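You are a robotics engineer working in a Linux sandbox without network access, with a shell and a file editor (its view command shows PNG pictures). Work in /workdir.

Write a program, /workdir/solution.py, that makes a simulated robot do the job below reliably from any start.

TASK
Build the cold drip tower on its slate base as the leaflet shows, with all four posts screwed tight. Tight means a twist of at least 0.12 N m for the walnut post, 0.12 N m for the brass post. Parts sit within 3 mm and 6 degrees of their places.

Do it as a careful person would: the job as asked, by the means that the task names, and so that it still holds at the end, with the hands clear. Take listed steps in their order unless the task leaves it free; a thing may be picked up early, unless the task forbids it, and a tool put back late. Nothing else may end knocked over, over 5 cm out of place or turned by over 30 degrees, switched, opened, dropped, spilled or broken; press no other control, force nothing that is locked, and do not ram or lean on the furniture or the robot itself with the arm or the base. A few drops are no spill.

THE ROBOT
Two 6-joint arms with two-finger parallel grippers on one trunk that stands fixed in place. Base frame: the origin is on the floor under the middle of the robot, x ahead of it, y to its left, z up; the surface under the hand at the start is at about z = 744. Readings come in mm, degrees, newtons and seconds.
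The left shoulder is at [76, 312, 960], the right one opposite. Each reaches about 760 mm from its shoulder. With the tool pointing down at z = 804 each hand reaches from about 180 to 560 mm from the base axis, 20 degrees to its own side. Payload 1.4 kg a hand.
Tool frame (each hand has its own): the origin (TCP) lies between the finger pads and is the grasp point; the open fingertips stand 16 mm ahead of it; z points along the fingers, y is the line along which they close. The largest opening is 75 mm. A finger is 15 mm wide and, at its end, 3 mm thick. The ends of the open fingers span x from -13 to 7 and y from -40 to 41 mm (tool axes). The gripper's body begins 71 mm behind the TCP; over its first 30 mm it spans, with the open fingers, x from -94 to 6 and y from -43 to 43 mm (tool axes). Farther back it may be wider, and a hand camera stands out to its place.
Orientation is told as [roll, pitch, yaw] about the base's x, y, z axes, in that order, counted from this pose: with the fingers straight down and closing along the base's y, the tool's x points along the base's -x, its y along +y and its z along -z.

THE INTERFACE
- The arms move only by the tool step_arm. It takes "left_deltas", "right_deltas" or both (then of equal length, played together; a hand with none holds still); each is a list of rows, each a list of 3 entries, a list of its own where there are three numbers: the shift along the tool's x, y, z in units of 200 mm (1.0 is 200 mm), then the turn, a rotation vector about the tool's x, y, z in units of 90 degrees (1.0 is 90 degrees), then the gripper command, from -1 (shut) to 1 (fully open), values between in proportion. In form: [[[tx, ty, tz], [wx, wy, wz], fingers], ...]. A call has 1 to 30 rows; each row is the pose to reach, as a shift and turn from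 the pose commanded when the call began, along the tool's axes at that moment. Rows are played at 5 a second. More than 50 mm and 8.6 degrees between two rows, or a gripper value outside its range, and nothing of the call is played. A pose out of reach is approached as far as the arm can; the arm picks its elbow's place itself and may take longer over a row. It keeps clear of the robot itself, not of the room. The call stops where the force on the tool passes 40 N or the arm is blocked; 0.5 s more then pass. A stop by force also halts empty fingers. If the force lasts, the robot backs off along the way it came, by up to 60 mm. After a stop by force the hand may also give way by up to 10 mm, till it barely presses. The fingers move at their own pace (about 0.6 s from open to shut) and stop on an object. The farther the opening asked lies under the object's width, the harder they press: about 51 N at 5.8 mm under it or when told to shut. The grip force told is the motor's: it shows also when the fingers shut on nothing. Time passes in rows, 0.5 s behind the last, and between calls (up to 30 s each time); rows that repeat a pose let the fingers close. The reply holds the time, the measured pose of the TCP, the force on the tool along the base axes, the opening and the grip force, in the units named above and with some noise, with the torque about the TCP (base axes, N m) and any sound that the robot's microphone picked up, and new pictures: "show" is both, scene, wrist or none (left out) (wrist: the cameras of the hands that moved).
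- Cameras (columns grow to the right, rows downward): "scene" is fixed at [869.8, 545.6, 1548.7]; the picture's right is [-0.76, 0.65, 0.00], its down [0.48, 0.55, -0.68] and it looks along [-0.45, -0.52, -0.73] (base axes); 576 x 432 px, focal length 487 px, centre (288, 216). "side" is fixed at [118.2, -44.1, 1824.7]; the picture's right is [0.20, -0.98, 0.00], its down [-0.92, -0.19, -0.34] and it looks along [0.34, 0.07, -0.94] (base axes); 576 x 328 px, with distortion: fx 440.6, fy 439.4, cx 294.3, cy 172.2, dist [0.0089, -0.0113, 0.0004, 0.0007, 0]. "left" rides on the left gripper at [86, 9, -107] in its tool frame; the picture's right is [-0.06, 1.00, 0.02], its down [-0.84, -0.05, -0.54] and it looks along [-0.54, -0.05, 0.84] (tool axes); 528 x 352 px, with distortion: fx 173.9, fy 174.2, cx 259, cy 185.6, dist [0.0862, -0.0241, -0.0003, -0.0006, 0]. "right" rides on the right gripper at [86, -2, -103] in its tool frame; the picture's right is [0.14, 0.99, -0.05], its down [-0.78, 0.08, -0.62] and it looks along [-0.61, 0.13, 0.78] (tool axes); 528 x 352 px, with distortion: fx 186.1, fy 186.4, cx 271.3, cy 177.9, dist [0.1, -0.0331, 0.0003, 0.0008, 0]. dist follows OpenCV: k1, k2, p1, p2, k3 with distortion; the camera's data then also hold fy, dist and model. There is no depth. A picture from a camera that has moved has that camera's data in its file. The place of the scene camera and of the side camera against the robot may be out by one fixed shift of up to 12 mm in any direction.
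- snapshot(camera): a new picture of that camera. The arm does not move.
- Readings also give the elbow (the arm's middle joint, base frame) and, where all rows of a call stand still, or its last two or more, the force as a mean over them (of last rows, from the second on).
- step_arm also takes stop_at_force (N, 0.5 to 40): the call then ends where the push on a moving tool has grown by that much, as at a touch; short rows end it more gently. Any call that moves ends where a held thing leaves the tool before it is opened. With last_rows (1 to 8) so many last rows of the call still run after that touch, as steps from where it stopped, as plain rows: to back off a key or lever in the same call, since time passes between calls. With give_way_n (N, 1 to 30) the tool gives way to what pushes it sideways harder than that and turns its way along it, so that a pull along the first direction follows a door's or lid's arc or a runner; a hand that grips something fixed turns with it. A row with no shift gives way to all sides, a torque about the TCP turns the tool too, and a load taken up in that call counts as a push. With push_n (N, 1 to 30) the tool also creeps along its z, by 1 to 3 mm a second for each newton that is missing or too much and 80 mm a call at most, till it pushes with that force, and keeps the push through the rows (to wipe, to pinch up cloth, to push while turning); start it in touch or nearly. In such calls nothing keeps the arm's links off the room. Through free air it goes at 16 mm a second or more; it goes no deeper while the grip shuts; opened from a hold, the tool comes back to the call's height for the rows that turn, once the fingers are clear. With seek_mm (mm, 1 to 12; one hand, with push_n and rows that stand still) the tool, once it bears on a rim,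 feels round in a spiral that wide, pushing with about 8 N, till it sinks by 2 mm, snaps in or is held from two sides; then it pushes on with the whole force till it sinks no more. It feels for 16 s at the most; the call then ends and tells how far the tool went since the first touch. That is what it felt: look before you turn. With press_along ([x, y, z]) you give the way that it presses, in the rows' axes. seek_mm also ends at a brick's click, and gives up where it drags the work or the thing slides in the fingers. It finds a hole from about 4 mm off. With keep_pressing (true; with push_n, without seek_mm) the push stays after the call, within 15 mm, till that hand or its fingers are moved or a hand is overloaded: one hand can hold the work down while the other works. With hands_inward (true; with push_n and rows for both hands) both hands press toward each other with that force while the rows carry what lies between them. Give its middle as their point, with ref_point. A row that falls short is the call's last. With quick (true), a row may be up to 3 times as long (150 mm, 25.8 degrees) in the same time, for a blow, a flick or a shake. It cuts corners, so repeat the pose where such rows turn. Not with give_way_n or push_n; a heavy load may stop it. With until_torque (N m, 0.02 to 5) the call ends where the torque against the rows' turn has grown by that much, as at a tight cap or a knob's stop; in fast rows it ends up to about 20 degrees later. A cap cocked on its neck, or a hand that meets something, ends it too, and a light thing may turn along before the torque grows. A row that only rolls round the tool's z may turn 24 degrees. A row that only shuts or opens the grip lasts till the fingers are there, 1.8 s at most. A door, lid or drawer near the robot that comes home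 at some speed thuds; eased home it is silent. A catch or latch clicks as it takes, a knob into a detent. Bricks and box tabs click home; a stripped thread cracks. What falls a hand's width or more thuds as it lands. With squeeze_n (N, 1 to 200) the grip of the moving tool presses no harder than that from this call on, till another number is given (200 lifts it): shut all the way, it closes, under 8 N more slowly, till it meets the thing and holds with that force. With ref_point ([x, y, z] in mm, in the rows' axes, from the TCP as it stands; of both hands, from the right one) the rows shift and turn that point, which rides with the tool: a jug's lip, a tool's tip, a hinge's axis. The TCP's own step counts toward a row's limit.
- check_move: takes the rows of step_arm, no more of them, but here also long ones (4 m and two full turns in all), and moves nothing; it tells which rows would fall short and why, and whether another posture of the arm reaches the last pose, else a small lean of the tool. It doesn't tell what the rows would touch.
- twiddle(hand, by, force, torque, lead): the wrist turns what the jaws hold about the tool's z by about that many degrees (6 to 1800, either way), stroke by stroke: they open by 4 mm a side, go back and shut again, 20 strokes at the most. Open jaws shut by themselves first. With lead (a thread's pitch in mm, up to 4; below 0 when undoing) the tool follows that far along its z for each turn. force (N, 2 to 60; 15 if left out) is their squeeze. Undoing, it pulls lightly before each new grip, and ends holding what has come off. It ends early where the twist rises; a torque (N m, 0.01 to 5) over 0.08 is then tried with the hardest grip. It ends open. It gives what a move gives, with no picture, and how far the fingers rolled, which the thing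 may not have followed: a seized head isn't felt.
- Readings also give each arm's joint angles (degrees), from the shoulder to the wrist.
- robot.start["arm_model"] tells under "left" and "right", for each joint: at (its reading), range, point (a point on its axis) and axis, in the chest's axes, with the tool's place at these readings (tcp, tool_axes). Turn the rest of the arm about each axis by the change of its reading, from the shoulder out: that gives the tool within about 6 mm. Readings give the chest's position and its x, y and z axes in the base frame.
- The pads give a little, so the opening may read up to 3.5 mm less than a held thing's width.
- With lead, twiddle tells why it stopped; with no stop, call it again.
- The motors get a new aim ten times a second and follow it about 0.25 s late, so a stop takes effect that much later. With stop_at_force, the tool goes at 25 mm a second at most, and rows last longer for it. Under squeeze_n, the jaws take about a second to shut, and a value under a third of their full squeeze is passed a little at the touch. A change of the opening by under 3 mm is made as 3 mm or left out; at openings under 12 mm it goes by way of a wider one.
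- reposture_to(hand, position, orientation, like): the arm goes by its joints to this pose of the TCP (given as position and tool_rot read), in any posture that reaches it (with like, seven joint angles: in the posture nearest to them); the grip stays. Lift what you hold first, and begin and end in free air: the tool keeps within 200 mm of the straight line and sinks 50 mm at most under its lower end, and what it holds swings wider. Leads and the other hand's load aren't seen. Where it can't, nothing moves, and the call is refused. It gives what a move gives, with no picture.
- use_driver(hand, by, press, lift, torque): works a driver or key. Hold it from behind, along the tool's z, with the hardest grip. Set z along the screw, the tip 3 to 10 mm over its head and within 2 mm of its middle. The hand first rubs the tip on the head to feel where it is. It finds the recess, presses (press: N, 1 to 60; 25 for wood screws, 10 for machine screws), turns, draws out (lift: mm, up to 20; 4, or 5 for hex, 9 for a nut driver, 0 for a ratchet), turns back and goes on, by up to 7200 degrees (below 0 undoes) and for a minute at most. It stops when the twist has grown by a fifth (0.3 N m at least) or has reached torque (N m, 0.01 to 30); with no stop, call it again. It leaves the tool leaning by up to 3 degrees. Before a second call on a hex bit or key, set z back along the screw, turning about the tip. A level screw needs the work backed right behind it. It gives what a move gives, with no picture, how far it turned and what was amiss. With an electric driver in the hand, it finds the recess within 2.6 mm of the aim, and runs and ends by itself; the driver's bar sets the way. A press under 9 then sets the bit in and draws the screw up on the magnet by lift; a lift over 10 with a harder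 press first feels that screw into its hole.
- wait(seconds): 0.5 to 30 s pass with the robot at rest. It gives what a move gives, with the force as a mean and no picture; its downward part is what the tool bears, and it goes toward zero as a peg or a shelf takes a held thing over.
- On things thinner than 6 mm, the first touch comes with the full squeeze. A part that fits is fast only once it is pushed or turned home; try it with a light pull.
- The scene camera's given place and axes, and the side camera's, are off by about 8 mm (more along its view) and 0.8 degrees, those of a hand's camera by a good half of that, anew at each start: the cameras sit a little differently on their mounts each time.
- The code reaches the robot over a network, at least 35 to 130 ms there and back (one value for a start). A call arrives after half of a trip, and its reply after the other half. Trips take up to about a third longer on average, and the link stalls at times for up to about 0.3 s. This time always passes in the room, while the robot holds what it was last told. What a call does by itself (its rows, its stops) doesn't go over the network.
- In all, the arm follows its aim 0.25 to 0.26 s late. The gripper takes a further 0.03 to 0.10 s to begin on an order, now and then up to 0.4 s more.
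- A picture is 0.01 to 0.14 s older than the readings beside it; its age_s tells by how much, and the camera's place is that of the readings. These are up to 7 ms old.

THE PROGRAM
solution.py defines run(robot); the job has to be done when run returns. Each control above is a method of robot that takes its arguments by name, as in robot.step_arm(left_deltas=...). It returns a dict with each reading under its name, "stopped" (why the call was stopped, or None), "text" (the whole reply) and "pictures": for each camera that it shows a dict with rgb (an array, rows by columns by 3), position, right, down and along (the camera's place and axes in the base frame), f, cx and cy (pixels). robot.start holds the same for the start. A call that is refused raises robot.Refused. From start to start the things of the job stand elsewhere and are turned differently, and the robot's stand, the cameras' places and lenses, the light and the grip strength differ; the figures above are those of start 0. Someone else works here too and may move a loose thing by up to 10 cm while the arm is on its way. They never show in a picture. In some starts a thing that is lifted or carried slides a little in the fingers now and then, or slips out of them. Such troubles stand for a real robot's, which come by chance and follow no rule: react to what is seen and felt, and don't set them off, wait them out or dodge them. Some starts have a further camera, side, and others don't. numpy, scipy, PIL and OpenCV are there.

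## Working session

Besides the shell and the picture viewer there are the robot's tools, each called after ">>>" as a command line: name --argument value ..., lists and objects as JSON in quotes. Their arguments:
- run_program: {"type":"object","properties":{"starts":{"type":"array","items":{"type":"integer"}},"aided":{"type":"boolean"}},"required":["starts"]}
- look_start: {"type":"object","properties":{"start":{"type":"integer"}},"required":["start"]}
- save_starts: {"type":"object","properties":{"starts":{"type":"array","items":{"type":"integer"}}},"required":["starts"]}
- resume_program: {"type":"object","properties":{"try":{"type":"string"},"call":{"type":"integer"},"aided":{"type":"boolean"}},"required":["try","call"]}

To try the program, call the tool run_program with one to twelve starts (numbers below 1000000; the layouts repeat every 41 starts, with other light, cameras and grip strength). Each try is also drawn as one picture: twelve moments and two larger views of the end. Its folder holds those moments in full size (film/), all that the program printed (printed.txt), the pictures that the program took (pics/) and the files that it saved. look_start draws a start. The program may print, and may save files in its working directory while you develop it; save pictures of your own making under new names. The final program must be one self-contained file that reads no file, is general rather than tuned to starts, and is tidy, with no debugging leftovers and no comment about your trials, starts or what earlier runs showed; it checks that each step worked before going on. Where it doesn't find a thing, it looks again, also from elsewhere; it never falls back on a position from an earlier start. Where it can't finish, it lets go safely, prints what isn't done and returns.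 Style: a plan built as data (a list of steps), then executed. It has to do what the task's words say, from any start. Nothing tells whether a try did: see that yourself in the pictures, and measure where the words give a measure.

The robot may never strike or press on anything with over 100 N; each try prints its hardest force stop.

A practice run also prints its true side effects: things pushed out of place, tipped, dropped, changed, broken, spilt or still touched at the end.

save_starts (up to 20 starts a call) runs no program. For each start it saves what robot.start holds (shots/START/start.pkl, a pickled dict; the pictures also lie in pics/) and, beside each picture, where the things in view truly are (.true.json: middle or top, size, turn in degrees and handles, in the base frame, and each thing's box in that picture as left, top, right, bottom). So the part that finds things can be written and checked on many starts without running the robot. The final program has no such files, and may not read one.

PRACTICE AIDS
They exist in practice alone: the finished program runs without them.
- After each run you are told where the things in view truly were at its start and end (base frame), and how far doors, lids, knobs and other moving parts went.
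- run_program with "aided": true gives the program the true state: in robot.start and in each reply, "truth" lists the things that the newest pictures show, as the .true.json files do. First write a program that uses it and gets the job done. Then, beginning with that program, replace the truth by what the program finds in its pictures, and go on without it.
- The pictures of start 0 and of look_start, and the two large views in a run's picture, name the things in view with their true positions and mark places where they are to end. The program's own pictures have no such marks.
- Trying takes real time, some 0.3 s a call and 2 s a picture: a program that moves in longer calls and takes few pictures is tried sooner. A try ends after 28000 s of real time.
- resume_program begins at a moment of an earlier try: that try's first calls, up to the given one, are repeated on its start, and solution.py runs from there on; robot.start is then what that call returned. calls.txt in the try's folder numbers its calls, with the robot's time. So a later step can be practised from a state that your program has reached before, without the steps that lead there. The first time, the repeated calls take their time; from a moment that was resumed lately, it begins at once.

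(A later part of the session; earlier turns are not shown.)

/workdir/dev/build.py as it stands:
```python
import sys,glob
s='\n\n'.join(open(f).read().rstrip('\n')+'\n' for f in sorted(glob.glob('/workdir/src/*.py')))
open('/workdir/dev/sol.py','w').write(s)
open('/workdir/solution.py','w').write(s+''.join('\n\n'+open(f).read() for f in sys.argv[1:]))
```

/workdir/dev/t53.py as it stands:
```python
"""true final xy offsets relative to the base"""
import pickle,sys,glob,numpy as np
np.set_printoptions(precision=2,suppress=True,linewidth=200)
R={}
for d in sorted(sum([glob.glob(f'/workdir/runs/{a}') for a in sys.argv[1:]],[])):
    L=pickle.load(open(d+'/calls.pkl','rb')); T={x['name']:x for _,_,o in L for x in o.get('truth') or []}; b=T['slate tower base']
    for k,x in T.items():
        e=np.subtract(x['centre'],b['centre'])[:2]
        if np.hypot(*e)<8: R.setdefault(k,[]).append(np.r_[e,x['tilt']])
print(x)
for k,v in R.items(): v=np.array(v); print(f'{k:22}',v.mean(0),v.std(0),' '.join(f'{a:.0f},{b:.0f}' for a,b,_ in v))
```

>>> run_program --starts '[328,331,333,339,345,347,352,359,361,368]' --aided true

```text
start 328: the program ran to its end; ended at 2856 s after 1996 calls; force stops 0; side effects: none; picture: runs/028_start328/film.png
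truly, at the start (base frame, mm): slate tower base middle [502.0, -83.0, 760.0], turned -179.0 degrees; cork coaster middle [332.0, -250.0, 759.0], turned -11.0 degrees; glass server middle [572.0, -256.0, 792.0], turned 155.0 degrees; long deck middle [316.0, -18.0, 763.0], turned 77.0 degrees; short deck middle [439.0, 142.0, 761.0], turned -103.0 degrees; black seat ring middle [318.0, 261.0, 763.0], turned -67.0 degrees; brass finial middle [589.0, 330.0, 754.0], turned 95.0 degrees; black seat ring middle [475.0, 298.0, 763.0], turned 105.0 degrees; brass finial middle [464.0, 251.0, 768.0], turned -123.0 degrees; amber grounds glass middle [424.0, -256.0, 790.0], turned 109.0 degrees; white filter middle [339.0, -332.0, 776.0], turned -89.0 degrees; drip spreader middle [465.0, -327.0, 763.0], turned -97.0 degrees; blue water glass middle [540.0, -332.0, 797.0], turned 148.0 degrees; drip nozzle middle [579.0, -416.0, 796.0], turned -89.0 degrees; walnut cover middle [438.0, -459.0, 768.0], turned -60.0 degrees; walnut post middle [538.0, 153.0, 811.0], turned 96.0 degrees
truly, at the end (base frame, mm): slate tower base middle [502.0, -83.0, 760.0], turned -179.0 degrees; cork coaster middle [502.0, -83.0, 770.0], turned 20.0 degrees; glass server middle [501.0, -84.0, 812.0], turned 146.0 degrees; long deck middle [501.0, -83.0, 879.0], turned 1.0 degrees; short deck middle [501.0, -83.0, 992.0], turned -179.0 degrees; black seat ring middle [501.0, -82.0, 880.0], turned -82.0 degrees; brass finial middle [554.0, -82.0, 1012.0], turned 27.0 degrees; black seat ring middle [500.0, -83.0, 998.0], turned 121.0 degrees; brass finial middle [449.0, -83.0, 1012.0], turned -152.0 degrees; amber grounds glass middle [501.0, -82.0, 908.0], turned 99.0 degrees; white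 filter middle [501.0, -81.0, 914.0], turned -12.0 degrees; drip spreader middle [501.0, -82.0, 945.0], turned -67.0 degrees; blue water glass middle [499.0, -83.0, 1034.0], turned -173.0 degrees; drip nozzle middle [499.0, -84.0, 1025.0], turned -45.0 degrees; walnut cover middle [499.0, -83.0, 1084.0], turned -12.0 degrees; walnut post middle [426.0, -84.0, 822.0], turned 32.0 degrees

start 331: the program ran to its end; ended at 3282 s after 2322 calls; force stops 0; side effects: none; picture: runs/028_start331/film.png
truly, at the start (base frame, mm): slate tower base middle [492.0, -71.0, 755.0], turned 10.0 degrees; cork coaster middle [394.0, -276.0, 754.0], turned 63.0 degrees; glass server middle [592.0, -285.0, 786.0], turned 132.0 degrees; long deck middle [402.0, 170.0, 762.0], turned 98.0 degrees; short deck middle [517.0, 113.0, 756.0], turned -98.0 degrees; black seat ring middle [441.0, 336.0, 758.0], turned 124.0 degrees; brass finial middle [511.0, 210.0, 763.0], turned 131.0 degrees; black seat ring middle [556.0, 298.0, 758.0], turned -86.0 degrees; brass finial middle [518.0, 270.0, 763.0], turned -17.0 degrees; amber grounds glass middle [505.0, -270.0, 784.0], turned -89.0 degrees; white filter middle [361.0, -358.0, 771.0], turned 139.0 degrees; drip spreader middle [479.0, -336.0, 758.0], turned 23.0 degrees; blue water glass middle [548.0, -397.0, 791.0], turned -37.0 degrees; drip nozzle middle [356.0, -424.0, 790.0], turned 31.0 degrees; walnut cover middle [579.0, -517.0, 763.0], turned 160.0 degrees; walnut post middle [620.0, 262.0, 805.0], turned -60.0 degrees
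truly, at the end (base frame, mm): slate tower base middle [490.0, -69.0, 755.0], turned 11.0 degrees; cork coaster middle [491.0, -70.0, 765.0], turned 55.0 degrees; glass server middle [491.0, -70.0, 806.0], turned 151.0 degrees; long deck middle [490.0, -69.0, 872.0], turned 11.0 degrees; short deck middle [490.0, -69.0, 982.0], turned 11.0 degrees; black seat ring middle [490.0, -69.0, 989.0], turned 81.0 degrees; brass finial middle [541.0, -59.0, 1002.0], turned 56.0 degrees; black seat ring middle [490.0, -69.0, 872.0], turned -122.0 degrees; brass finial middle [440.0, -79.0, 1002.0], turned -47.0 degrees; amber grounds glass middle [490.0, -68.0, 900.0], turned -73.0 degrees; white filter middle [490.0, -68.0, 906.0], turned 171.0 degrees; drip spreader middle [490.0, -68.0, 936.0], turned 60.0 degrees; blue water glass middle [489.0, -69.0, 1024.0], turned 9.0 degrees; drip nozzle middle [489.0, -69.0, 1014.0], turned 90.0 degrees; walnut cover middle [490.0, -69.0, 1073.0], turned 74.0 degrees; walnut post middle [417.0, -84.0, 816.0], turned 70.0 degrees

start 333: the program ran to its end; ended at 2900 s after 2068 calls; force stops 0; side effects: none; picture: runs/028_start333/film.png
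truly, at the start (base frame, mm): slate tower base middle [414.0, 50.0, 762.0], turned 18.0 degrees; cork coaster middle [345.0, -157.0, 761.0], turned -89.0 degrees; glass server middle [499.0, -153.0, 790.0], turned 158.0 degrees; long deck middle [352.0, 248.0, 767.0], turned -93.0 degrees; short deck middle [427.0, 248.0, 762.0], turned 93.0 degrees; black seat ring middle [406.0, 399.0, 764.0], turned 85.0 degrees; brass finial middle [570.0, 364.0, 759.0], turned -175.0 degrees; black seat ring middle [486.0, 414.0, 764.0], turned -136.0 degrees; brass finial middle [323.0, 363.0, 769.0], turned -79.0 degrees; amber grounds glass middle [537.0, -288.0, 788.0], turned -92.0 degrees; white filter middle [310.0, -249.0, 776.0], turned -104.0 degrees; drip spreader middle [403.0, -263.0, 763.0], turned 65.0 degrees; blue water glass middle [408.0, -181.0, 794.0], turned 36.0 degrees; drip nozzle middle [468.0, -344.0, 793.0], turned 20.0 degrees; walnut cover middle [425.0, -398.0, 761.0], turned -5.0 degrees; walnut post middle [538.0, 377.0, 807.0], turned -107.0 degrees
truly, at the end (base frame, mm): slate tower base middle [412.0, 51.0, 762.0], turned 17.0 degrees; cork coaster middle [412.0, 51.0, 770.0], turned -133.0 degrees; glass server middle [411.0, 51.0, 808.0], turned -176.0 degrees; long deck middle [412.0, 52.0, 868.0], turned -163.0 degrees; short deck middle [412.0, 52.0, 970.0], turned -163.0 degrees; black seat ring middle [412.0, 51.0, 869.0], turned 137.0 degrees; brass finial middle [367.0, 38.0, 988.0], turned 163.0 degrees; black seat ring middle [412.0, 51.0, 976.0], turned -178.0 degrees; brass finial middle [458.0, 66.0, 988.0], turned 120.0 degrees; amber grounds glass middle [411.0, 50.0, 895.0], turned -72.0 degrees; white filter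 middle [412.0, 50.0, 900.0], turned -122.0 degrees; drip spreader middle [412.0, 50.0, 927.0], turned 55.0 degrees; blue water glass middle [412.0, 51.0, 1008.0], turned 63.0 degrees; drip nozzle middle [412.0, 51.0, 999.0], turned 80.0 degrees; walnut cover middle [412.0, 51.0, 1053.0], turned 66.0 degrees; walnut post middle [477.0, 72.0, 817.0], turned 37.0 degrees

start 339: the program ran to its end; ended at 2821 s after 2019 calls; force stops 0; side effects: none; picture: runs/028_start339/film.png
truly, at the start (base frame, mm): slate tower base middle [376.0, 96.0, 751.0], turned 92.0 degrees; cork coaster middle [328.0, 456.0, 750.0], turned 128.0 degrees; glass server middle [517.0, 385.0, 783.0], turned 110.0 degrees; long deck middle [349.0, -230.0, 758.0], turned 91.0 degrees; short deck middle [462.0, -249.0, 752.0], turned 103.0 degrees; black seat ring middle [344.0, -68.0, 754.0], turned -116.0 degrees; brass finial middle [357.0, -113.0, 759.0], turned -99.0 degrees; black seat ring middle [471.0, -123.0, 754.0], turned -50.0 degrees; brass finial middle [586.0, -82.0, 759.0], turned -21.0 degrees; amber grounds glass middle [409.0, 446.0, 780.0], turned -7.0 degrees; white filter middle [332.0, 381.0, 767.0], turned -50.0 degrees; drip spreader middle [431.0, 371.0, 753.0], turned -132.0 degrees; blue water glass middle [537.0, 469.0, 788.0], turned 121.0 degrees; drip nozzle middle [561.0, 254.0, 787.0], turned 159.0 degrees; walnut cover middle [300.0, 240.0, 759.0], turned 14.0 degrees; walnut post middle [553.0, -285.0, 802.0], turned -144.0 degrees
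truly, at the end (base frame, mm): slate tower base middle [377.0, 95.0, 751.0], turned 92.0 degrees; cork coaster middle [377.0, 94.0, 761.0], turned -31.0 degrees; glass server middle [377.0, 94.0, 803.0], turned 29.0 degrees; long deck middle [377.0, 95.0, 870.0], turned 92.0 degrees; short deck middle [376.0, 95.0, 983.0], turned -88.0 degrees; black seat ring middle [377.0, 95.0, 870.0], turned -103.0 degrees; brass finial middle [375.0, 147.0, 1002.0], turned -97.0 degrees; black seat ring middle [376.0, 95.0, 989.0], turned -17.0 degrees; brass finial middle [378.0, 42.0, 1002.0], turned 12.0 degrees; amber grounds glass middle [376.0, 94.0, 899.0], turned -132.0 degrees; white filter middle [376.0, 94.0, 905.0], turned -67.0 degrees; drip spreader middle [377.0, 94.0, 935.0], turned 173.0 degrees; blue water glass middle [375.0, 95.0, 1025.0], turned 73.0 degrees; drip nozzle middle [374.0, 96.0, 1015.0], turned 130.0 degrees; walnut cover middle [375.0, 95.0, 1075.0], turned -5.0 degrees; walnut post middle [374.0, 171.0, 813.0], turned -138.0 degrees

start 345: the program ran to its end; ended at 4245 s after 2854 calls; force stops 0; side effects: none; picture: runs/028_start345/film.png
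truly, at the start (base frame, mm): slate tower base middle [436.0, 47.0, 746.0], turned 175.0 degrees; cork coaster middle [287.0, -133.0, 745.0], turned -36.0 degrees; glass server middle [439.0, -248.0, 776.0], turned 74.0 degrees; long deck middle [272.0, 270.0, 752.0], turned 158.0 degrees; short deck middle [232.0, 83.0, 736.0], turned -172.0 degrees; black seat ring middle [207.0, 414.0, 749.0], turned 73.0 degrees; brass finial middle [430.0, 445.0, 743.0], turned -178.0 degrees; black seat ring middle [320.0, 442.0, 744.0], turned 36.0 degrees; brass finial middle [435.0, 377.0, 754.0], turned 112.0 degrees; amber grounds glass middle [361.0, -127.0, 774.0], turned 23.0 degrees; white filter middle [288.0, -244.0, 761.0], turned 21.0 degrees; drip spreader middle [374.0, -215.0, 748.0], turned -13.0 degrees; blue water glass middle [477.0, -139.0, 781.0], turned 106.0 degrees; drip nozzle middle [580.0, -297.0, 742.0], turned -73.0 degrees; walnut cover middle [350.0, -385.0, 751.0], turned -47.0 degrees; walnut post middle [405.0, 209.0, 795.0], turned 4.0 degrees
truly, at the end (base frame, mm): slate tower base middle [436.0, 48.0, 746.0], turned 175.0 degrees; cork coaster middle [436.0, 47.0, 755.0], turned 70.0 degrees; glass server middle [436.0, 47.0, 796.0], turned 107.0 degrees; long deck middle [436.0, 48.0, 861.0], turned 175.0 degrees; short deck middle [436.0, 47.0, 970.0], turned -5.0 degrees; black seat ring middle [435.0, 47.0, 976.0], turned -51.0 degrees; brass finial middle [487.0, 43.0, 989.0], turned -133.0 degrees; black seat ring middle [436.0, 48.0, 861.0], turned -112.0 degrees; brass finial middle [385.0, 52.0, 989.0], turned 79.0 degrees; amber grounds glass middle [436.0, 49.0, 889.0], turned 69.0 degrees; white filter middle [436.0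, 49.0, 894.0], turned 17.0 degrees; drip spreader middle [436.0, 49.0, 924.0], turned 15.0 degrees; blue water glass middle [435.0, 46.0, 1010.0], turned 129.0 degrees; drip nozzle middle [435.0, 47.0, 1001.0], turned -100.0 degrees; walnut cover middle [436.0, 46.0, 1058.0], turned 76.0 degrees; walnut post middle [363.0, 54.0, 806.0], turned 36.0 degrees

start 347: the program ran to its end; ended at 5991 s after 4296 calls; force stops 0; side effects: none; picture: runs/028_start347/film.png
truly, at the start (base frame, mm): slate tower base middle [472.0, 28.0, 755.0], turned -29.0 degrees; cork coaster middle [318.0, -144.0, 754.0], turned 176.0 degrees; glass server middle [524.0, -130.0, 785.0], turned -138.0 degrees; long deck middle [329.0, 260.0, 761.0], turned 85.0 degrees; short deck middle [426.0, 227.0, 756.0], turned 74.0 degrees; black seat ring middle [325.0, 436.0, 758.0], turned -1.0 degrees; brass finial middle [408.0, 323.0, 762.0], turned -152.0 degrees; black seat ring middle [386.0, 400.0, 758.0], turned -12.0 degrees; brass finial middle [481.0, 302.0, 762.0], turned -97.0 degrees; amber grounds glass middle [401.0, -141.0, 783.0], turned 166.0 degrees; white filter middle [318.0, -210.0, 770.0], turned 169.0 degrees; drip spreader middle [388.0, -235.0, 757.0], turned -103.0 degrees; blue water glass middle [456.0, -236.0, 790.0], turned -59.0 degrees; drip nozzle middle [514.0, -348.0, 789.0], turned -135.0 degrees; walnut cover middle [398.0, -361.0, 763.0], turned -21.0 degrees; walnut post middle [551.0, 320.0, 804.0], turned -78.0 degrees
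truly, at the end (base frame, mm): slate tower base middle [472.0, 27.0, 755.0], turned -29.0 degrees; cork coaster middle [471.0, 28.0, 764.0], turned -174.0 degrees; glass server middle [471.0, 26.0, 805.0], turned -49.0 degrees; long deck middle [472.0, 27.0, 870.0], turned 151.0 degrees; short deck middle [471.0, 27.0, 978.0], turned 151.0 degrees; black seat ring middle [471.0, 27.0, 985.0], turned -89.0 degrees; brass finial middle [427.0, 52.0, 998.0], turned 169.0 degrees; black seat ring middle [473.0, 28.0, 870.0], turned -59.0 degrees; brass finial middle [516.0, 2.0, 998.0], turned -89.0 degrees; amber grounds glass middle [473.0, 28.0, 898.0], turned -160.0 degrees; white filter middle [473.0, 28.0, 903.0], turned -161.0 degrees; drip spreader middle [473.0, 28.0, 933.0], turned -113.0 degrees; blue water glass middle [470.0, 28.0, 1019.0], turned -30.0 degrees; drip nozzle middle [470.0, 28.0, 1010.0], turned -87.0 degrees; walnut cover middle [470.0, 28.0, 1067.0], turned -23.0 degrees; walnut post middle [407.0, 63.0, 815.0], turned -89.0 degrees

start 352: the program ran to its end; ended at 2715 s after 1999 calls; force stops 0; side effects: none; picture: runs/028_start352/film.png
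truly, at the start (base frame, mm): slate tower base middle [499.0, -74.0, 764.0], turned -171.0 degrees; cork coaster middle [327.0, -242.0, 763.0], turned -71.0 degrees; glass server middle [530.0, -211.0, 791.0], turned -118.0 degrees; long deck middle [347.0, 182.0, 769.0], turned -85.0 degrees; short deck middle [318.0, 21.0, 755.0], turned -152.0 degrees; black seat ring middle [313.0, 318.0, 766.0], turned -110.0 degrees; brass finial middle [567.0, 296.0, 761.0], turned 75.0 degrees; black seat ring middle [411.0, 333.0, 766.0], turned 175.0 degrees; brass finial middle [488.0, 215.0, 770.0], turned 82.0 degrees; amber grounds glass middle [406.0, -253.0, 789.0], turned 156.0 degrees; white filter middle [357.0, -321.0, 778.0], turned -102.0 degrees; drip spreader middle [437.0, -321.0, 765.0], turned -140.0 degrees; blue water glass middle [557.0, -345.0, 796.0], turned -59.0 degrees; drip nozzle middle [346.0, -385.0, 795.0], turned -55.0 degrees; walnut cover middle [448.0, -415.0, 771.0], turned 84.0 degrees; walnut post middle [500.0, 320.0, 809.0], turned 17.0 degrees
truly, at the end (base frame, mm): slate tower base middle [497.0, -77.0, 764.0], turned -174.0 degrees; cork coaster middle [498.0, -77.0, 772.0], turned 167.0 degrees; glass server middle [497.0, -77.0, 809.0], turned -103.0 degrees; long deck middle [497.0, -77.0, 869.0], turned -174.0 degrees; short deck middle [497.0, -77.0, 970.0], turned -174.0 degrees; black seat ring middle [496.0, -77.0, 975.0], turned 155.0 degrees; brass finial middle [544.0, -72.0, 987.0], turned -39.0 degrees; black seat ring middle [497.0, -77.0, 870.0], turned 177.0 degrees; brass finial middle [450.0, -81.0, 987.0], turned 53.0 degrees; amber grounds glass middle [496.0, -77.0, 895.0], turned 153.0 degrees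; white filter middle [496.0, -77.0, 900.0], turned -79.0 degrees; drip spreader middle [497.0, -77.0, 928.0], turned -107.0 degrees; blue water glass middle [495.0, -78.0, 1007.0], turned -21.0 degrees; drip nozzle middle [495.0, -78.0, 999.0], turned -9.0 degrees; walnut cover middle [496.0, -77.0, 1052.0], turned 129.0 degrees; walnut post middle [565.0, -71.0, 819.0], turned -90.0 degrees

start 359: the program ran to its end; ended at 2924 s after 1999 calls; force stops 0; side effects: none; picture: runs/028_start359/film.png
truly, at the start (base frame, mm): slate tower base middle [481.0, 35.0, 747.0], turned -103.0 degrees; cork coaster middle [263.0, 397.0, 746.0], turned 107.0 degrees; glass server middle [346.0, 366.0, 776.0], turned -164.0 degrees; long deck middle [347.0, -182.0, 753.0], turned 3.0 degrees; short deck middle [350.0, -258.0, 748.0], turned 5.0 degrees; black seat ring middle [311.0, 443.0, 740.0], turned 51.0 degrees; brass finial middle [474.0, 456.0, 744.0], turned 167.0 degrees; black seat ring middle [517.0, -283.0, 750.0], turned 16.0 degrees; brass finial middle [528.0, 401.0, 741.0], turned -95.0 degrees; amber grounds glass middle [459.0, 318.0, 774.0], turned -127.0 degrees; white filter middle [314.0, 257.0, 762.0], turned -84.0 degrees; drip spreader middle [368.0, 293.0, 749.0], turned 74.0 degrees; blue water glass middle [470.0, 387.0, 781.0], turned 40.0 degrees; drip nozzle middle [460.0, 247.0, 780.0], turned -85.0 degrees; walnut cover middle [369.0, 184.0, 754.0], turned -149.0 degrees; walnut post middle [503.0, -371.0, 794.0], turned 46.0 degrees
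truly, at the end (base frame, mm): slate tower base middle [481.0, 34.0, 747.0], turned -103.0 degrees; cork coaster middle [482.0, 35.0, 756.0], turned 85.0 degrees; glass server middle [481.0, 36.0, 795.0], turned 162.0 degrees; long deck middle [481.0, 34.0, 857.0], turned 77.0 degrees; short deck middle [481.0, 34.0, 962.0], turned 77.0 degrees; black seat ring middle [480.0, 34.0, 968.0], turned -43.0 degrees; brass finial middle [492.0, 82.0, 980.0], turned 85.0 degrees; black seat ring middle [482.0, 34.0, 858.0], turned 20.0 degrees; brass finial middle [470.0, -14.0, 980.0], turned -172.0 degrees; amber grounds glass middle [482.0, 33.0, 884.0], turned 96.0 degrees; drip spreader middle [483.0, 33.0, 918.0], turned 12.0 degrees; blue water glass middle [479.0, 33.0, 1001.0], turned -9.0 degrees; drip nozzle middle [479.0, 33.0, 992.0], turned -102.0 degrees; walnut cover middle [479.0, 34.0, 1047.0], turned -171.0 degrees; walnut post middle [465.0, -34.0, 804.0], turned -152.0 degrees; brass post middle [470.0, -14.0, 919.0], turned -172.0 degrees

start 361: the program ran to its end; ended at 2663 s after 1915 calls; force stops 0; side effects: none; picture: runs/028_start361/film.png
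truly, at the start (base frame, mm): slate tower base middle [470.0, -40.0, 747.0], turned -169.0 degrees; cork coaster middle [399.0, -154.0, 746.0], turned 54.0 degrees; glass server middle [572.0, -163.0, 775.0], turned -11.0 degrees; long deck middle [330.0, 280.0, 752.0], turned 85.0 degrees; short deck middle [419.0, 249.0, 747.0], turned 90.0 degrees; black seat ring middle [295.0, 388.0, 749.0], turned 72.0 degrees; brass finial middle [459.0, 355.0, 754.0], turned -111.0 degrees; black seat ring middle [407.0, 404.0, 749.0], turned -149.0 degrees; brass finial middle [579.0, 294.0, 744.0], turned -8.0 degrees; amber grounds glass middle [466.0, -201.0, 773.0], turned -48.0 degrees; white filter middle [400.0, -227.0, 761.0], turned 140.0 degrees; drip spreader middle [469.0, -287.0, 749.0], turned 140.0 degrees; blue water glass middle [564.0, -292.0, 780.0], turned -115.0 degrees; drip nozzle middle [503.0, -365.0, 779.0], turned 92.0 degrees; walnut cover middle [381.0, -413.0, 749.0], turned -166.0 degrees; walnut post middle [518.0, 213.0, 793.0], turned -51.0 degrees
truly, at the end (base frame, mm): slate tower base middle [469.0, -38.0, 747.0], turned -169.0 degrees; cork coaster middle [469.0, -38.0, 755.0], turned 93.0 degrees; glass server middle [469.0, -38.0, 793.0], turned 6.0 degrees; long deck middle [469.0, -38.0, 854.0], turned 11.0 degrees; short deck middle [469.0, -38.0, 955.0], turned 11.0 degrees; black seat ring middle [468.0, -39.0, 961.0], turned 71.0 degrees; brass finial middle [422.0, -47.0, 973.0], turned -127.0 degrees; black seat ring middle [469.0, -38.0, 854.0], turned -167.0 degrees; brass finial middle [516.0, -29.0, 973.0], turned -4.0 degrees; amber grounds glass middle [469.0, -39.0, 880.0], turned -49.0 degrees; white filter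 middle [469.0, -39.0, 885.0], turned 145.0 degrees; drip spreader middle [470.0, -39.0, 913.0], turned 165.0 degrees; blue water glass middle [468.0, -40.0, 993.0], turned -86.0 degrees; drip nozzle middle [468.0, -40.0, 985.0], turned 133.0 degrees; walnut cover middle [468.0, -40.0, 1038.0], turned -63.0 degrees; walnut post middle [401.0, -51.0, 802.0], turned -32.0 degrees

start 368: the program ran to its end; ended at 2759 s after 2017 calls; force stops 0; side effects: none; picture: runs/028_start368/film.png
truly, at the start (base frame, mm): slate tower base middle [446.0, 39.0, 762.0], turned 170.0 degrees; cork coaster middle [312.0, 436.0, 760.0], turned 147.0 degrees; glass server middle [490.0, 420.0, 793.0], turned -129.0 degrees; long deck middle [337.0, -259.0, 768.0], turned 92.0 degrees; short deck middle [428.0, -264.0, 762.0], turned 82.0 degrees; black seat ring middle [320.0, -102.0, 764.0], turned -110.0 degrees; brass finial middle [459.0, -94.0, 769.0], turned -48.0 degrees; black seat ring middle [407.0, -138.0, 764.0], turned -36.0 degrees; brass finial middle [471.0, -162.0, 769.0], turned -87.0 degrees; amber grounds glass middle [402.0, 463.0, 791.0], turned 9.0 degrees; white filter middle [312.0, 323.0, 778.0], turned 59.0 degrees; drip spreader middle [394.0, 318.0, 764.0], turned -100.0 degrees; blue water glass middle [479.0, 338.0, 798.0], turned -78.0 degrees; drip nozzle middle [552.0, 233.0, 797.0], turned 93.0 degrees; walnut cover middle [448.0, 268.0, 770.0], turned 33.0 degrees; walnut post middle [535.0, -121.0, 813.0], turned 180.0 degrees
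truly, at the end (base frame, mm): slate tower base middle [446.0, 40.0, 762.0], turned 171.0 degrees; cork coaster middle [447.0, 39.0, 771.0], turned 128.0 degrees; glass server middle [447.0, 40.0, 814.0], turned 152.0 degrees; long deck middle [447.0, 40.0, 882.0], turned 170.0 degrees; short deck middle [446.0, 40.0, 996.0], turned -10.0 degrees; black seat ring middle [446.0, 41.0, 1003.0], turned -78.0 degrees; brass finial middle [500.0, 31.0, 1016.0], turned -5.0 degrees; black seat ring middle [447.0, 40.0, 882.0], turned -43.0 degrees; brass finial middle [394.0, 48.0, 1016.0], turned -63.0 degrees; amber grounds glass middle [447.0, 41.0, 911.0], turned -30.0 degrees; white filter middle [447.0, 40.0, 917.0], turned 16.0 degrees; drip spreader middle [447.0, 40.0, 948.0], turned -130.0 degrees; blue water glass middle [446.0, 41.0, 1039.0], turned -112.0 degrees; drip nozzle middle [445.0, 41.0, 1029.0], turned 78.0 degrees; walnut cover middle [445.0, 42.0, 1089.0], turned 3.0 degrees; walnut post middle [523.0, 27.0, 824.0], turned 143.0 degrees
```

```bash
cd /workdir; for r in runs/028*; do echo "== $r $(cat $r/printed.txt | tail -2 | cut -c1-200)"; grep -E "FAIL|CRASH|STOP|END r|SEEK|SETD|ASIDE" $r/say.txt | cut -c1-130; done; python3 dev/t53.py '028*'
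```

```text
== runs/028_start328 
[1396 1959s] FAILED the right arm was stopped: stopped in row 11 (right hand): the held thing left the tool; the commanded pose is
[1422 1996s] SEEK ['white filter'] [ 327.2  -335.95  824.04] -> [('white_filter', array([ 330., -335.,  757.]), 0)]
[1996 2856s] END real 3423 cpu 226
== runs/028_start331 
[210 271s] FAILED the walnut post is not seen where it should be in carry_out>bring>put>press_home>expect
[743 1040s] FAILED the glass server does not sit in its place in carry_out>bring
[1553 2168s] SEEK ['drip spreader'] [ 354.58 -358.15  771.44] -> [('drip_spreader', array([ 423., -317.,  751.]), 0)]
[1658 2330s] FAILED the right arm was stopped: stopped in row 7 (right hand): the held thing left the tool; the commanded pose is 
[1684 2363s] SEEK ['drip spreader'] [ 486.26 -224.97  901.7 ] -> [('drip_spreader', array([ 466., -261.,  752.]), 0)]
[1776 2489s] FAILED the short deck is not seen where it should be in carry_out>bring>put>enter>look>expect
[2074 2908s] FAILED the right arm was stopped: stopped in row 6 (right hand): the held thing left the tool; the commanded pose is 
[2100 2939s] SEEK ['walnut cover'] [ 613.51 -411.05  897.56] -> [('walnut_cover', array([ 684., -373.,  741.]), 0)]
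[2322 3282s] END real 3831 cpu 247
== runs/028_start333 
[163 212s] FAILED the slate base is not seen where it should be in carry_out>bring>examine>expect
[199 272s] SEEK ['slate base'] [412.77  50.9  748.43] -> []
[453 625s] FAILED the slate base is not seen where it should be in carry_out>screw>examine>expect
[487 684s] SEEK ['slate base'] [412.67  51.11 748.18] -> []
[1958 2745s] SEEK ['brass finial'] [ 301.82 -212.05  752.83] -> []
[2007 2804s] SEEK ['brass finial'] None -> [('brass_finial', array([566., 363., 749.]), 0)]
[2068 2900s] END real 3378 cpu 228
== runs/028_start339 
[615 879s] FAILED the glass server does not sit in its place in carry_out>bring
[644 932s] FAILED the glass server does not sit in its place in carry_out>bring
[1046 1477s] FAILED the right arm was stopped: stopped in row 11 (right hand): the held thing left the tool; the commanded pose is
[1086 1527s] SEEK ['brass post'] [553.91 -90.7  854.73] -> [('brass_post', array([550., -93., 746.]), 0)]
[1392 1949s] FAILED the left arm was stopped: stopped in row 11 (left hand): the held thing left the tool; the commanded pose is n
[1416 1976s] SEEK ['amber glass'] [405.44 448.83 823.62] -> [('amber_glass', array([404., 448., 746.]), 0)]
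[1958 2730s] FAILED the brass post is not seen where it should be in carry_out>bring>put>arrive>expect
[1980 2766s] SEEK ['slate base'] [376.92  98.9  736.15] -> []
[2019 2821s] END real 3222 cpu 219
== runs/028_start345 
[1454 2004s] FAILED no hand can take the short deck to its place in carry_out>bring>take
[1457 2006s] FAILED no hand can take the short deck to its place in carry_out>bring>take
[1469 2026s] FAILED the short deck is not seen where it should be in carry_out>bring>take>expect
[1503 2078s] SEEK ['short deck'] [227.34  85.22 739.78] -> [('short_deck', array([218.,  56., 733.]), 0)]
[1506 2085s] FAILED no hand can take the short deck to its place in carry_out>bring>take
[1819 2554s] SEEK ['drip nozzle'] [ 578.41 -292.76  742.69] -> []
[1874 2617s] SEEK ['drip nozzle'] None -> [('drip_nozzle', array([ 543., -303.,  748.]), 96)]
[1902 2685s] FAILED the fingers did not close on the drip nozzle in carry_out>bring>take
[1939 2760s] SEEK ['drip nozzle'] [ 573.66 -294.13  745.59] -> []
[2002 2838s] SEEK ['drip nozzle'] None -> [('drip_nozzle', array([ 551., -302.,  749.]), 96)]
[2021 2900s] FAILED the drip nozzle is not seen where it should be in carry_out>bring>take>expect
[2041 2930s] SEEK ['drip nozzle'] [ 588.1  -290.    746.45] -> []
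[2090 2995s] SEEK ['drip nozzle'] None -> [('drip_nozzle', array([ 548., -302.,  749.]), 94)]
[2137 3101s] FAILED the fingers did not close on the drip nozzle in carry_out>bring>take
[2174 3171s] SEEK ['drip nozzle'] [ 571.3  -294.52  747.1 ] -> []
[2232 3244s] SEEK ['drip nozzle'] None -> []
[2232 3244s] FAILED the drip nozzle was not found in carry_out>bring>choose
[2290 3325s] SEEK ['drip nozzle'] None -> [('drip_nozzle', array([ 549., -301.,  750.]), 95)]
[2450 3629s] FAILED the right arm was stopped: stopped in row 5 (right hand): the held thing left the tool; the commanded pose is 
[2494 3700s] SEEK ['drip nozzle'] [553.81 -89.68 759.8 ] -> []
[2552 3768s] SEEK ['drip nozzle'] None -> [('drip_nozzle', array([548., -50., 749.]), 94)]
[2854 4245s] END real 4515 cpu 505
== runs/028_start347 
[629 841s] FAILED the right arm was stopped: stopped in row 8 (right hand): the held thing left the tool; the commanded pose is no
[685 927s] SEEK ['glass server'] [460.62  23.67 805.59] -> []
[749 1002s] SEEK ['glass server'] None -> [('glass_server', array([245., 177., 772.]), 90)]
[784 1067s] SEEK ['glass server'] [248.99 212.91 771.61] -> []
[859 1154s] SEEK ['glass server'] None -> [('glass_server', array([256., 294., 769.]), 92)]
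[859 1154s] FAILED the glass server was not found in carry_out>bring>choose
[895 1217s] SEEK ['glass server'] [259.93 329.52 767.78] -> []
[967 1299s] SEEK ['glass server'] None -> [('glass_server', array([566., 312., 781.]), 90)]
[998 1363s] SEEK ['glass server'] [564.22 275.71 780.64] -> []
[1068 1444s] SEEK ['glass server'] None -> [('glass_server', array([566., 206., 764.]), 92)]
[1068 1444s] FAILED the glass server was not found in carry_out>bring>choose
[1085 1475s] FAILED the glass server is not seen where it should be in carry_out>bring>take>expect
[1117 1520s] SEEK ['glass server'] [561.24 171.83 769.75] -> []
[1184 1597s] SEEK ['glass server'] None -> [('glass_server', array([570., 331., 778.]), 90)]
[1220 1666s] SEEK ['glass server'] [568.17 295.39 778.05] -> []
[1293 1752s] SEEK ['glass server'] None -> [('glass_server', array([ 375., -244.,  759.]), 6)]
[1329 1817s] SEEK ['glass server'] [ 371.99 -242.87  794.87] -> []
[1329 1817s] FAILED the glass server was not found in carry_out>bring>choose
[1399 1899s] SEEK ['glass server'] None -> [('glass_server', array([256., 411., 764.]), 94)]
[1435 1966s] SEEK ['glass server'] [252.96 374.91 761.86] -> []
[1502 2048s] SEEK ['glass server'] None -> [('glass_server', array([255., 267., 767.]), 91)]
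[1529 2103s] SEEK ['glass server'] [252.02 231.39 766.11] -> []
[1529 2103s] FAILED the glass server was not found in carry_out>bring>choose
[1602 2196s] SEEK ['glass server'] None -> [('glass_server', array([559., 200., 780.]), 90)]
[1636 2262s] SEEK ['glass server'] [563.2  235.25 779.59] -> []
[1706 2354s] SEEK ['glass server'] None -> [('glass_server', array([ 210., -183.,  784.]), 90)]
[1754 2443s] SEEK ['glass server'] [ 214.14 -147.66  784.1 ] -> []
[1754 2443s] FAILED the glass server was not found in carry_out>bring>choose
[1818 2518s] SEEK ['glass server'] None -> [('glass_server', array([252., 247., 771.]), 93)]
[1856 2600s] SEEK ['glass server'] [249.09 211.45 769.01] -> []
[1923 2675s] SEEK ['glass server'] None -> [('glass_server', array([254., 259., 770.]), 97)]
[1959 2746s] SEEK ['glass server'] [252.23 222.98 765.32] -> []
[1959 2746s] FAILED the glass server was not found in carry_out>bring>choose
[2026 2825s] SEEK ['glass server'] None -> [('glass_server', array([562., 219., 776.]), 89)]
[2053 2886s] SEEK ['glass server'] [565.08 254.84 776.34] -> []
[2123 2966s] SEEK ['glass server'] None -> [('glass_server', array([ 374., -244.,  754.]), 12)]
[2152 3024s] FAILED the fingers did not close on the glass server in carry_out>bring>take
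[2183 3071s] FAILED the glass server is not seen where it should be in carry_out>bring>take>expect
[2201 3096s] SEEK ['glass server'] [ 375.65 -240.72  788.93] -> []
[2276 3190s] SEEK ['glass server'] None -> [('glass_server', array([256., 276., 767.]), 89)]
[2312 3255s] SEEK ['glass server'] [258.13 311.83 767.82] -> []
[2376 3327s] SEEK ['glass server'] None -> [('glass_server', array([259., 412., 763.]), 92)]
[2412 3384s] SEEK ['glass server'] [255.24 376.13 761.74] -> []
[2412 3384s] FAILED the glass server was not found in carry_out>bring>choose
[2479 3454s] SEEK ['glass server'] None -> [('glass_server', array([565., 244., 775.]), 87)]
[2517 3527s] SEEK ['glass server'] [567.84 279.88 777.11] -> []
[2587 3608s] SEEK ['glass server'] None -> [('glass_server', array([570., 233., 767.]), 93)]
[2619 3671s] SEEK ['glass server'] [575.43 268.93 765.25] -> []
[2619 3671s] FAILED the glass server was not found in carry_out>bring>choose
[2692 3756s] SEEK ['glass server'] None -> [('glass_server', array([573., 284., 767.]), 91)]
[2719 3814s] SEEK ['glass server'] [571.92 247.87 766.34] -> []
[2789 3896s] SEEK ['glass server'] None -> [('glass_server', array([250., 353., 768.]), 95)]
[2827 3968s] SEEK ['glass server'] [252.13 389.12 765.25] -> []
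[2827 3968s] FAILED the glass server was not found in carry_out>bring>choose
[2897 4044s] SEEK ['glass server'] None -> [('glass_server', array([495., -38., 755.]), 1)]
[3629 5003s] FAILED the left arm was stopped: stopped in row 12 (left hand): the held thing left the tool; the commanded pose is n
[3667 5057s] SEEK ['amber glass'] [ 389.8  -148.33  834.59] -> [('amber_glass', array([ 386., -147.,  749.]), 0)]
[4296 5991s] END real 5421 cpu 553
== runs/028_start352 
[104 131s] SETDOWN
[1999 2715s] END real 3347 cpu 231
== runs/028_start359 
[104 139s] SETDOWN
[527 786s] FAILED the right arm was stopped: stopped in row 14 (right hand): the held thing left the tool; the commanded pose is n
[670 986s] FAILED the glass server does not sit in its place in carry_out>bring
[1476 2148s] SEEK ['drip nozzle'] [366.72 290.76 748.06] -> [('drip_nozzle', array([459., 245., 740.]), 0)]
[1999 2924s] END real 3384 cpu 246
== runs/028_start361 
[1728 2389s] FAILED the left arm was stopped: stopped in row 10 (left hand): the held thing left the tool; the commanded pose is n
[1752 2416s] SEEK ['brass finial'] [583.05 293.94 789.11] -> [('brass_finial', array([580., 286., 743.]), 88)]
[1786 2478s] FAILED the fingers did not get round the brass finial in carry_out>bring>take
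[1915 2663s] END real 3195 cpu 240
== runs/028_start368 
[107 132s] FAILED the slate base is not seen where it should be in carry_out>bring>put>arrive>expect
[127 161s] SEEK ['slate base'] [452.89  40.76 745.66] -> []
[599 801s] FAILED the second walnut post did not come tight in carry_out>screw
[1070 1420s] FAILED the brass post is not seen where it should be in carry_out>bring>put>look>expect
[1558 2086s] SEEK ['brass finial'] [ 436.74 -261.16  762.77] -> [('brass_finial', array([ 546., -202.,  755.]), 0)]
[2017 2759s] END real 3361 cpu 256
{'name': 'walnut post', 'centre': [523.0, 27.0, 824.0], 'size': [21.0, 21.0, 115.0], 'yaw': 143.0, 'tilt': 0, 'foot_top_z': [767.0, 882.0]}
slate tower base       [0. 0. 0.] [0. 0. 0.] 0,0 0,0 0,0 0,0 0,0 0,0 0,0 0,0 0,0 0,0
cork coaster           [ 0.3 -0.2  0. ] [0.64 0.75 0.  ] 0,0 1,-1 0,0 0,-1 0,-1 -1,1 1,0 1,1 0,0 1,-1
glass server           [-0.1 -0.3  0. ] [0.7 0.9 0. ] -1,-1 1,-1 -1,0 0,-1 0,-1 -1,-1 0,0 0,2 0,0 1,0
long deck              [0.  0.1 0. ] [0.45 0.3  0.  ] -1,0 0,0 0,1 0,0 0,0 0,0 0,0 0,0 0,0 1,0
short deck             [-0.3  0.   0. ] [0.46 0.45 0.  ] -1,0 0,0 0,1 -1,0 0,-1 -1,0 0,0 0,0 0,0 0,0
black seat ring        [0.  0.1 0. ] [0.89 0.3  0.  ] -2,0 0,0 0,0 -1,0 0,0 1,1 0,0 1,0 0,0 1,0
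amber grounds glass    [-0.1  0.1  0. ] [0.83 0.94 0.  ] -1,1 0,1 -1,-1 -1,-1 0,1 1,1 -1,0 1,-1 0,-1 1,1
white filter           [0.  0.1 0. ] [0.77 1.04 0.  ] -1,2 0,1 0,-1 -1,-1 0,1 1,1 -1,0 1,-1 0,-1 1,0
drip spreader          [0.4 0.  0. ] [0.8  0.89 0.  ] -1,1 0,1 0,-1 0,-1 0,1 1,1 0,0 2,-1 1,-1 1,0
blue water glass       [-1.4 -0.4  0. ] [0.92 1.02 0.  ] -3,0 -1,0 0,0 -2,0 -1,-2 -2,1 -2,-1 -2,-1 -1,-2 0,1
drip nozzle            [-1.6 -0.3  0. ] [0.92 1.   0.  ] -3,-1 -1,0 0,0 -3,1 -1,-1 -2,1 -2,-1 -2,-1 -1,-2 -1,1
walnut cover           [-1.2 -0.1  0. ] [0.98 1.14 0.  ] -3,0 0,0 0,0 -2,0 0,-2 -2,1 -1,0 -2,0 -1,-2 -1,2
```

```bash
cd /workdir; cat dev/tq.py; for s in 328 339 359; do echo == $s; grep -E "STEP (short|upper|blue|drip n|walnut c|first f)" runs/028_start$s/say.txt | tr '\n' ' '; done; cat dev/t72.py | head -30
```

```text
import pickle,sys,re
L=pickle.load(open(f'/workdir/runs/{sys.argv[1]}/calls.pkl','rb')); last=None
for n in range(int(sys.argv[3]),int(sys.argv[4])):
    nme,kw,o=L[n-1]; t=[(x['name'][:7],*map(int,x['centre']),x['tilt']) for x in o.get('truth') or [] if re.search(sys.argv[2],x['name'])]
    if t and t!=last: print(n,nme,t); last=t
== 328
[1550 2186s] STEP short deck [1604 2264s] STEP upper seat ring [1653 2330s] STEP blue glass [1708 2406s] STEP drip nozzle [1765 2494s] STEP walnut cover [1814 2562s] STEP first finial == 339
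[1601 2247s] STEP short deck [1658 2322s] STEP upper seat ring [1707 2386s] STEP blue glass [1762 2461s] STEP drip nozzle [1821 2545s] STEP walnut cover [1872 2614s] STEP first finial == 359
[1522 2213s] STEP short deck [1630 2358s] STEP upper seat ring [1685 2436s] STEP blue glass [1740 2512s] STEP drip nozzle [1801 2602s] STEP walnut cover [1854 2678s] STEP first finial """true offsets by phase in the tool's horizontal frame"""
import pickle,sys,glob,re,numpy as np,os,collections
from scipy.spatial.transform import Rotation as R
np.set_printoptions(precision=2,suppress=True,linewidth=200)
step,name,deck=sys.argv[1:4]; D=collections.defaultdict(list)
for d in sorted(glob.glob('/workdir/runs/'+sys.argv[4])):
    if not os.path.exists(d+'/calls.pkl'): continue
    L=pickle.load(open(d+'/calls.pkl','rb')); txt=open(d+'/say.txt').read()
    done={b:int(a) for a,b in re.findall(r'\[(\d+) \d+s\] DONE (.*?) \d+ s',txt)}
    if step not in done: continue
    n=done[step]; fe=[int(x) for x in re.findall(r'\[(\d+) \d+s\]\s+feel',txt) if int(x)<n][-1]
    held=[int(x) for x in re.findall(r'\[(\d+) \d+s\]\s+MISFIT \S+ held',txt) if int(x)<=n][-1]
    h=[x for x in L[fe-1][1] if 'deltas' in x][0][:-7]; Rm=R.from_euler('xyz',L[fe-1][2][h+'_tool_rot'],degrees=True).as_matrix()@np.diag([-1,1,-1])
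    y=Rm[:2,1]/np.hypot(*Rm[:2,1]); F=np.array([[y[1],-y[0]],y])
    def get(name,n,near):
        for m in range(n-1,-1,-1):
            c=[np.array(x['centre']) for x in L[m][2].get('truth') or [] if x['name']==name]
            c=[x for x in c if near is None or (np.hypot(*(x-near)[:2])<8 and abs(x[2]-near[2])<(50 if 'ring' in name else 400))]
            if c: return c[0]
    def rd(m):
        while h+'_position' not in L[m-1][2]: m-=1
        return np.array(L[m-1][2][h+'_position'])
    ph={'0hover':fe-2,'1felt':fe+2,'2lowered':held,'3opened':held+2,'4done':n}
    ph.update({f'{5+i}{k}':v for i,(k,v) in enumerate([(k,v) for k,v in done.items() if v>n][:4])})
    for k,m in ph.items():
        b=get('slate tower base',m,None); dk=get(deck,m,b); X=[dk,get('black seat ring',m,dk),get(name,m,b)]
        if all(x is not None for x in X): D[k].append(np.concatenate([F@(x-b)[:2] for x in X]+[F@(rd(m)-rd(fe-2))[:2],(rd(m)-rd(fe-2))[2:]]))
for k in sorted(D): print(f'{k:18s}',len(D[k]),np.mean(D[k],0),np.std(D[k],0)[:6])
```

```bash
cd /workdir; python3 dev/t72.py 'blue glass' 'blue water glass' 'short deck' '02[678]*'; echo; python3 dev/t72.py 'upper seat ring' 'short deck' 'short deck' '02[678]*'
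```

```text
0hover             27 [-0.2   0.14 -0.28  0.19 -1.59  0.04  0.    0.    0.  ] [0.57 0.59 0.89 0.63 1.34 1.1 ]
1felt              27 [ -0.5    0.07  -1.21   0.08  -1.28   0.22   0.34   0.23 -14.71] [0.61 0.48 0.67 0.56 0.87 0.75]
2lowered           27 [ -0.46   0.07  -1.16   0.15  -1.72   0.22  -0.52   0.34 -20.07] [0.57 0.39 0.63 0.55 0.94 0.69]
3opened            27 [ -0.41   0.01  -1.11   0.1   -1.42   0.09  -0.48   0.45 -19.93] [0.55 0.4  0.6  0.57 0.73 0.66]
4done              27 [ -0.41   0.01  -1.11   0.1   -1.42   0.09 -29.48  -3.84  15.6 ] [0.55 0.4  0.6  0.57 0.73 0.66]
5drip nozzle       26 [ -0.39   0.01  -1.21  -0.02  -1.8   -0.1  -29.71   2.6   12.57] [0.55 0.4  0.56 0.51 0.72 0.61]
6walnut cover      26 [ -0.37   0.03  -1.08   0.03  -1.54  -0.14 -55.54  15.76  57.1 ] [0.55 0.37 0.62 0.56 0.88 0.97]
7first finial      26 [ -0.32  -0.03  -0.97   0.1   -1.43   0.01 -39.9  -39.31 -24.78] [0.5  0.48 0.69 0.61 0.99 0.99]
8second finial     26 [  -0.34   -0.06   -0.97    0.1    -1.4     0.04 -103.41  -45.37  -13.88] [0.53 0.47 0.69 0.61 1.   1.  ]

0hover             27 [-0.15  0.06 -0.42 -0.03 -0.15  0.06  0.    0.    0.  ] [0.47 0.4  0.92 0.85 0.47 0.4 ]
1felt              27 [ -0.35  -0.    -0.28  -0.09  -0.35  -0.     0.13   0.03 -13.16] [0.63 0.46 0.96 0.63 0.63 0.46]
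2lowered           27 [ -0.35  -0.    -0.28  -0.09  -0.35  -0.     0.13   0.03 -13.16] [0.63 0.46 0.96 0.63 0.63 0.46]
3opened            27 [ -0.37   0.02  -0.22   0.01  -0.37   0.02   0.15   0.05 -12.99] [0.64 0.48 0.9  0.63 0.64 0.48]
4done              27 [ -0.37   0.02  -0.27   0.02  -0.37   0.02 -28.15   1.51  30.56] [0.64 0.48 0.89 0.62 0.64 0.48]
5blue glass        27 [ -0.22  -0.14  -0.53  -0.54  -0.22  -0.14 -74.48  54.22  33.95] [0.49 0.56 0.67 0.95 0.49 0.56]
6drip nozzle       26 [ -0.19  -0.16  -0.48  -0.74  -0.19  -0.16 -65.25  27.01  36.91] [0.48 0.57 0.63 0.93 0.48 0.57]
7walnut cover      26 [ -0.22  -0.13  -0.49  -0.6   -0.22  -0.13 -69.61  60.83 108.22] [0.46 0.55 0.67 0.89 0.46 0.55]
8first finial      26 [ -0.12  -0.13  -0.46  -0.63  -0.12  -0.13 -25.42  57.69  25.14] [0.49 0.56 0.7  0.84 0.49 0.56]
```

```bash
cd /workdir; cat dev/evt.py; python3 dev/build.py
```

```text
EV = []; DEPTH = [0]
def tid(t): return t and t.slot.start
def top(owner, name, make):
    old = globals()[name] if owner is None else getattr(owner, name)
    def new(*a, **k):
        DEPTH[0] += 1
        try: r = old(*a, **k)
        finally: DEPTH[0] -= 1
        if not DEPTH[0]: EV.append((name, TAP.n, make(r, *a, **k)))
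        return r
    if owner is None: globals()[name] = new
    else: setattr(owner, name, new)
hook(None, 'posture_of', lambda r, m, h, o, c, *a: setattr(r, 'raw', (TAP.n if TAP else 0, r.joints, r.opening, c)))
hook(Arms, 'look', lambda v, m, *a: setattr(v, 'raw', (v.hand, sum(n == 'snapshot' for n, _, _ in TAP.log) - 1, {h: p.raw for h, p in v.postures.items()})))
def _things(w): return [(tid(t), t.shape.name, t.pose, t.holder, tid(t.parent), t.seat is not None) for t in w.things]
top(None, 'survey', lambda r, w, V, sh: ([v.raw for v in V], _things(w)))
top(None, 'track', lambda r, w, V, th, wanted, least: ([v.raw for v in V], [tid(t) for t in th], [tid(t) for t in wanted], least, {tid(t): s for t, s in r.items()}, _things(w), TAP.truth))
top(None, 'find_parts', lambda r, f, sh, where=None: ([v.raw for v in f.views], [s.name for s in sh], where, _things(f.world)))
top(None, 'find_base_again', lambda r, f: ([v.raw for v in f.views],))
top(None, 'tell_ends', lambda r, w, V, t: ([v.raw for v in V], tid(t)))
top(World, 'reset', lambda r, w, t, pose, spread, axes=np.eye(4), holder=None, parent=None: (tid(t), pose, spread, axes, holder, tid(parent)))
top(World, 'loosen', lambda r, w, slot, spread, axes=np.eye(4): (slot.start, spread, axes))
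```

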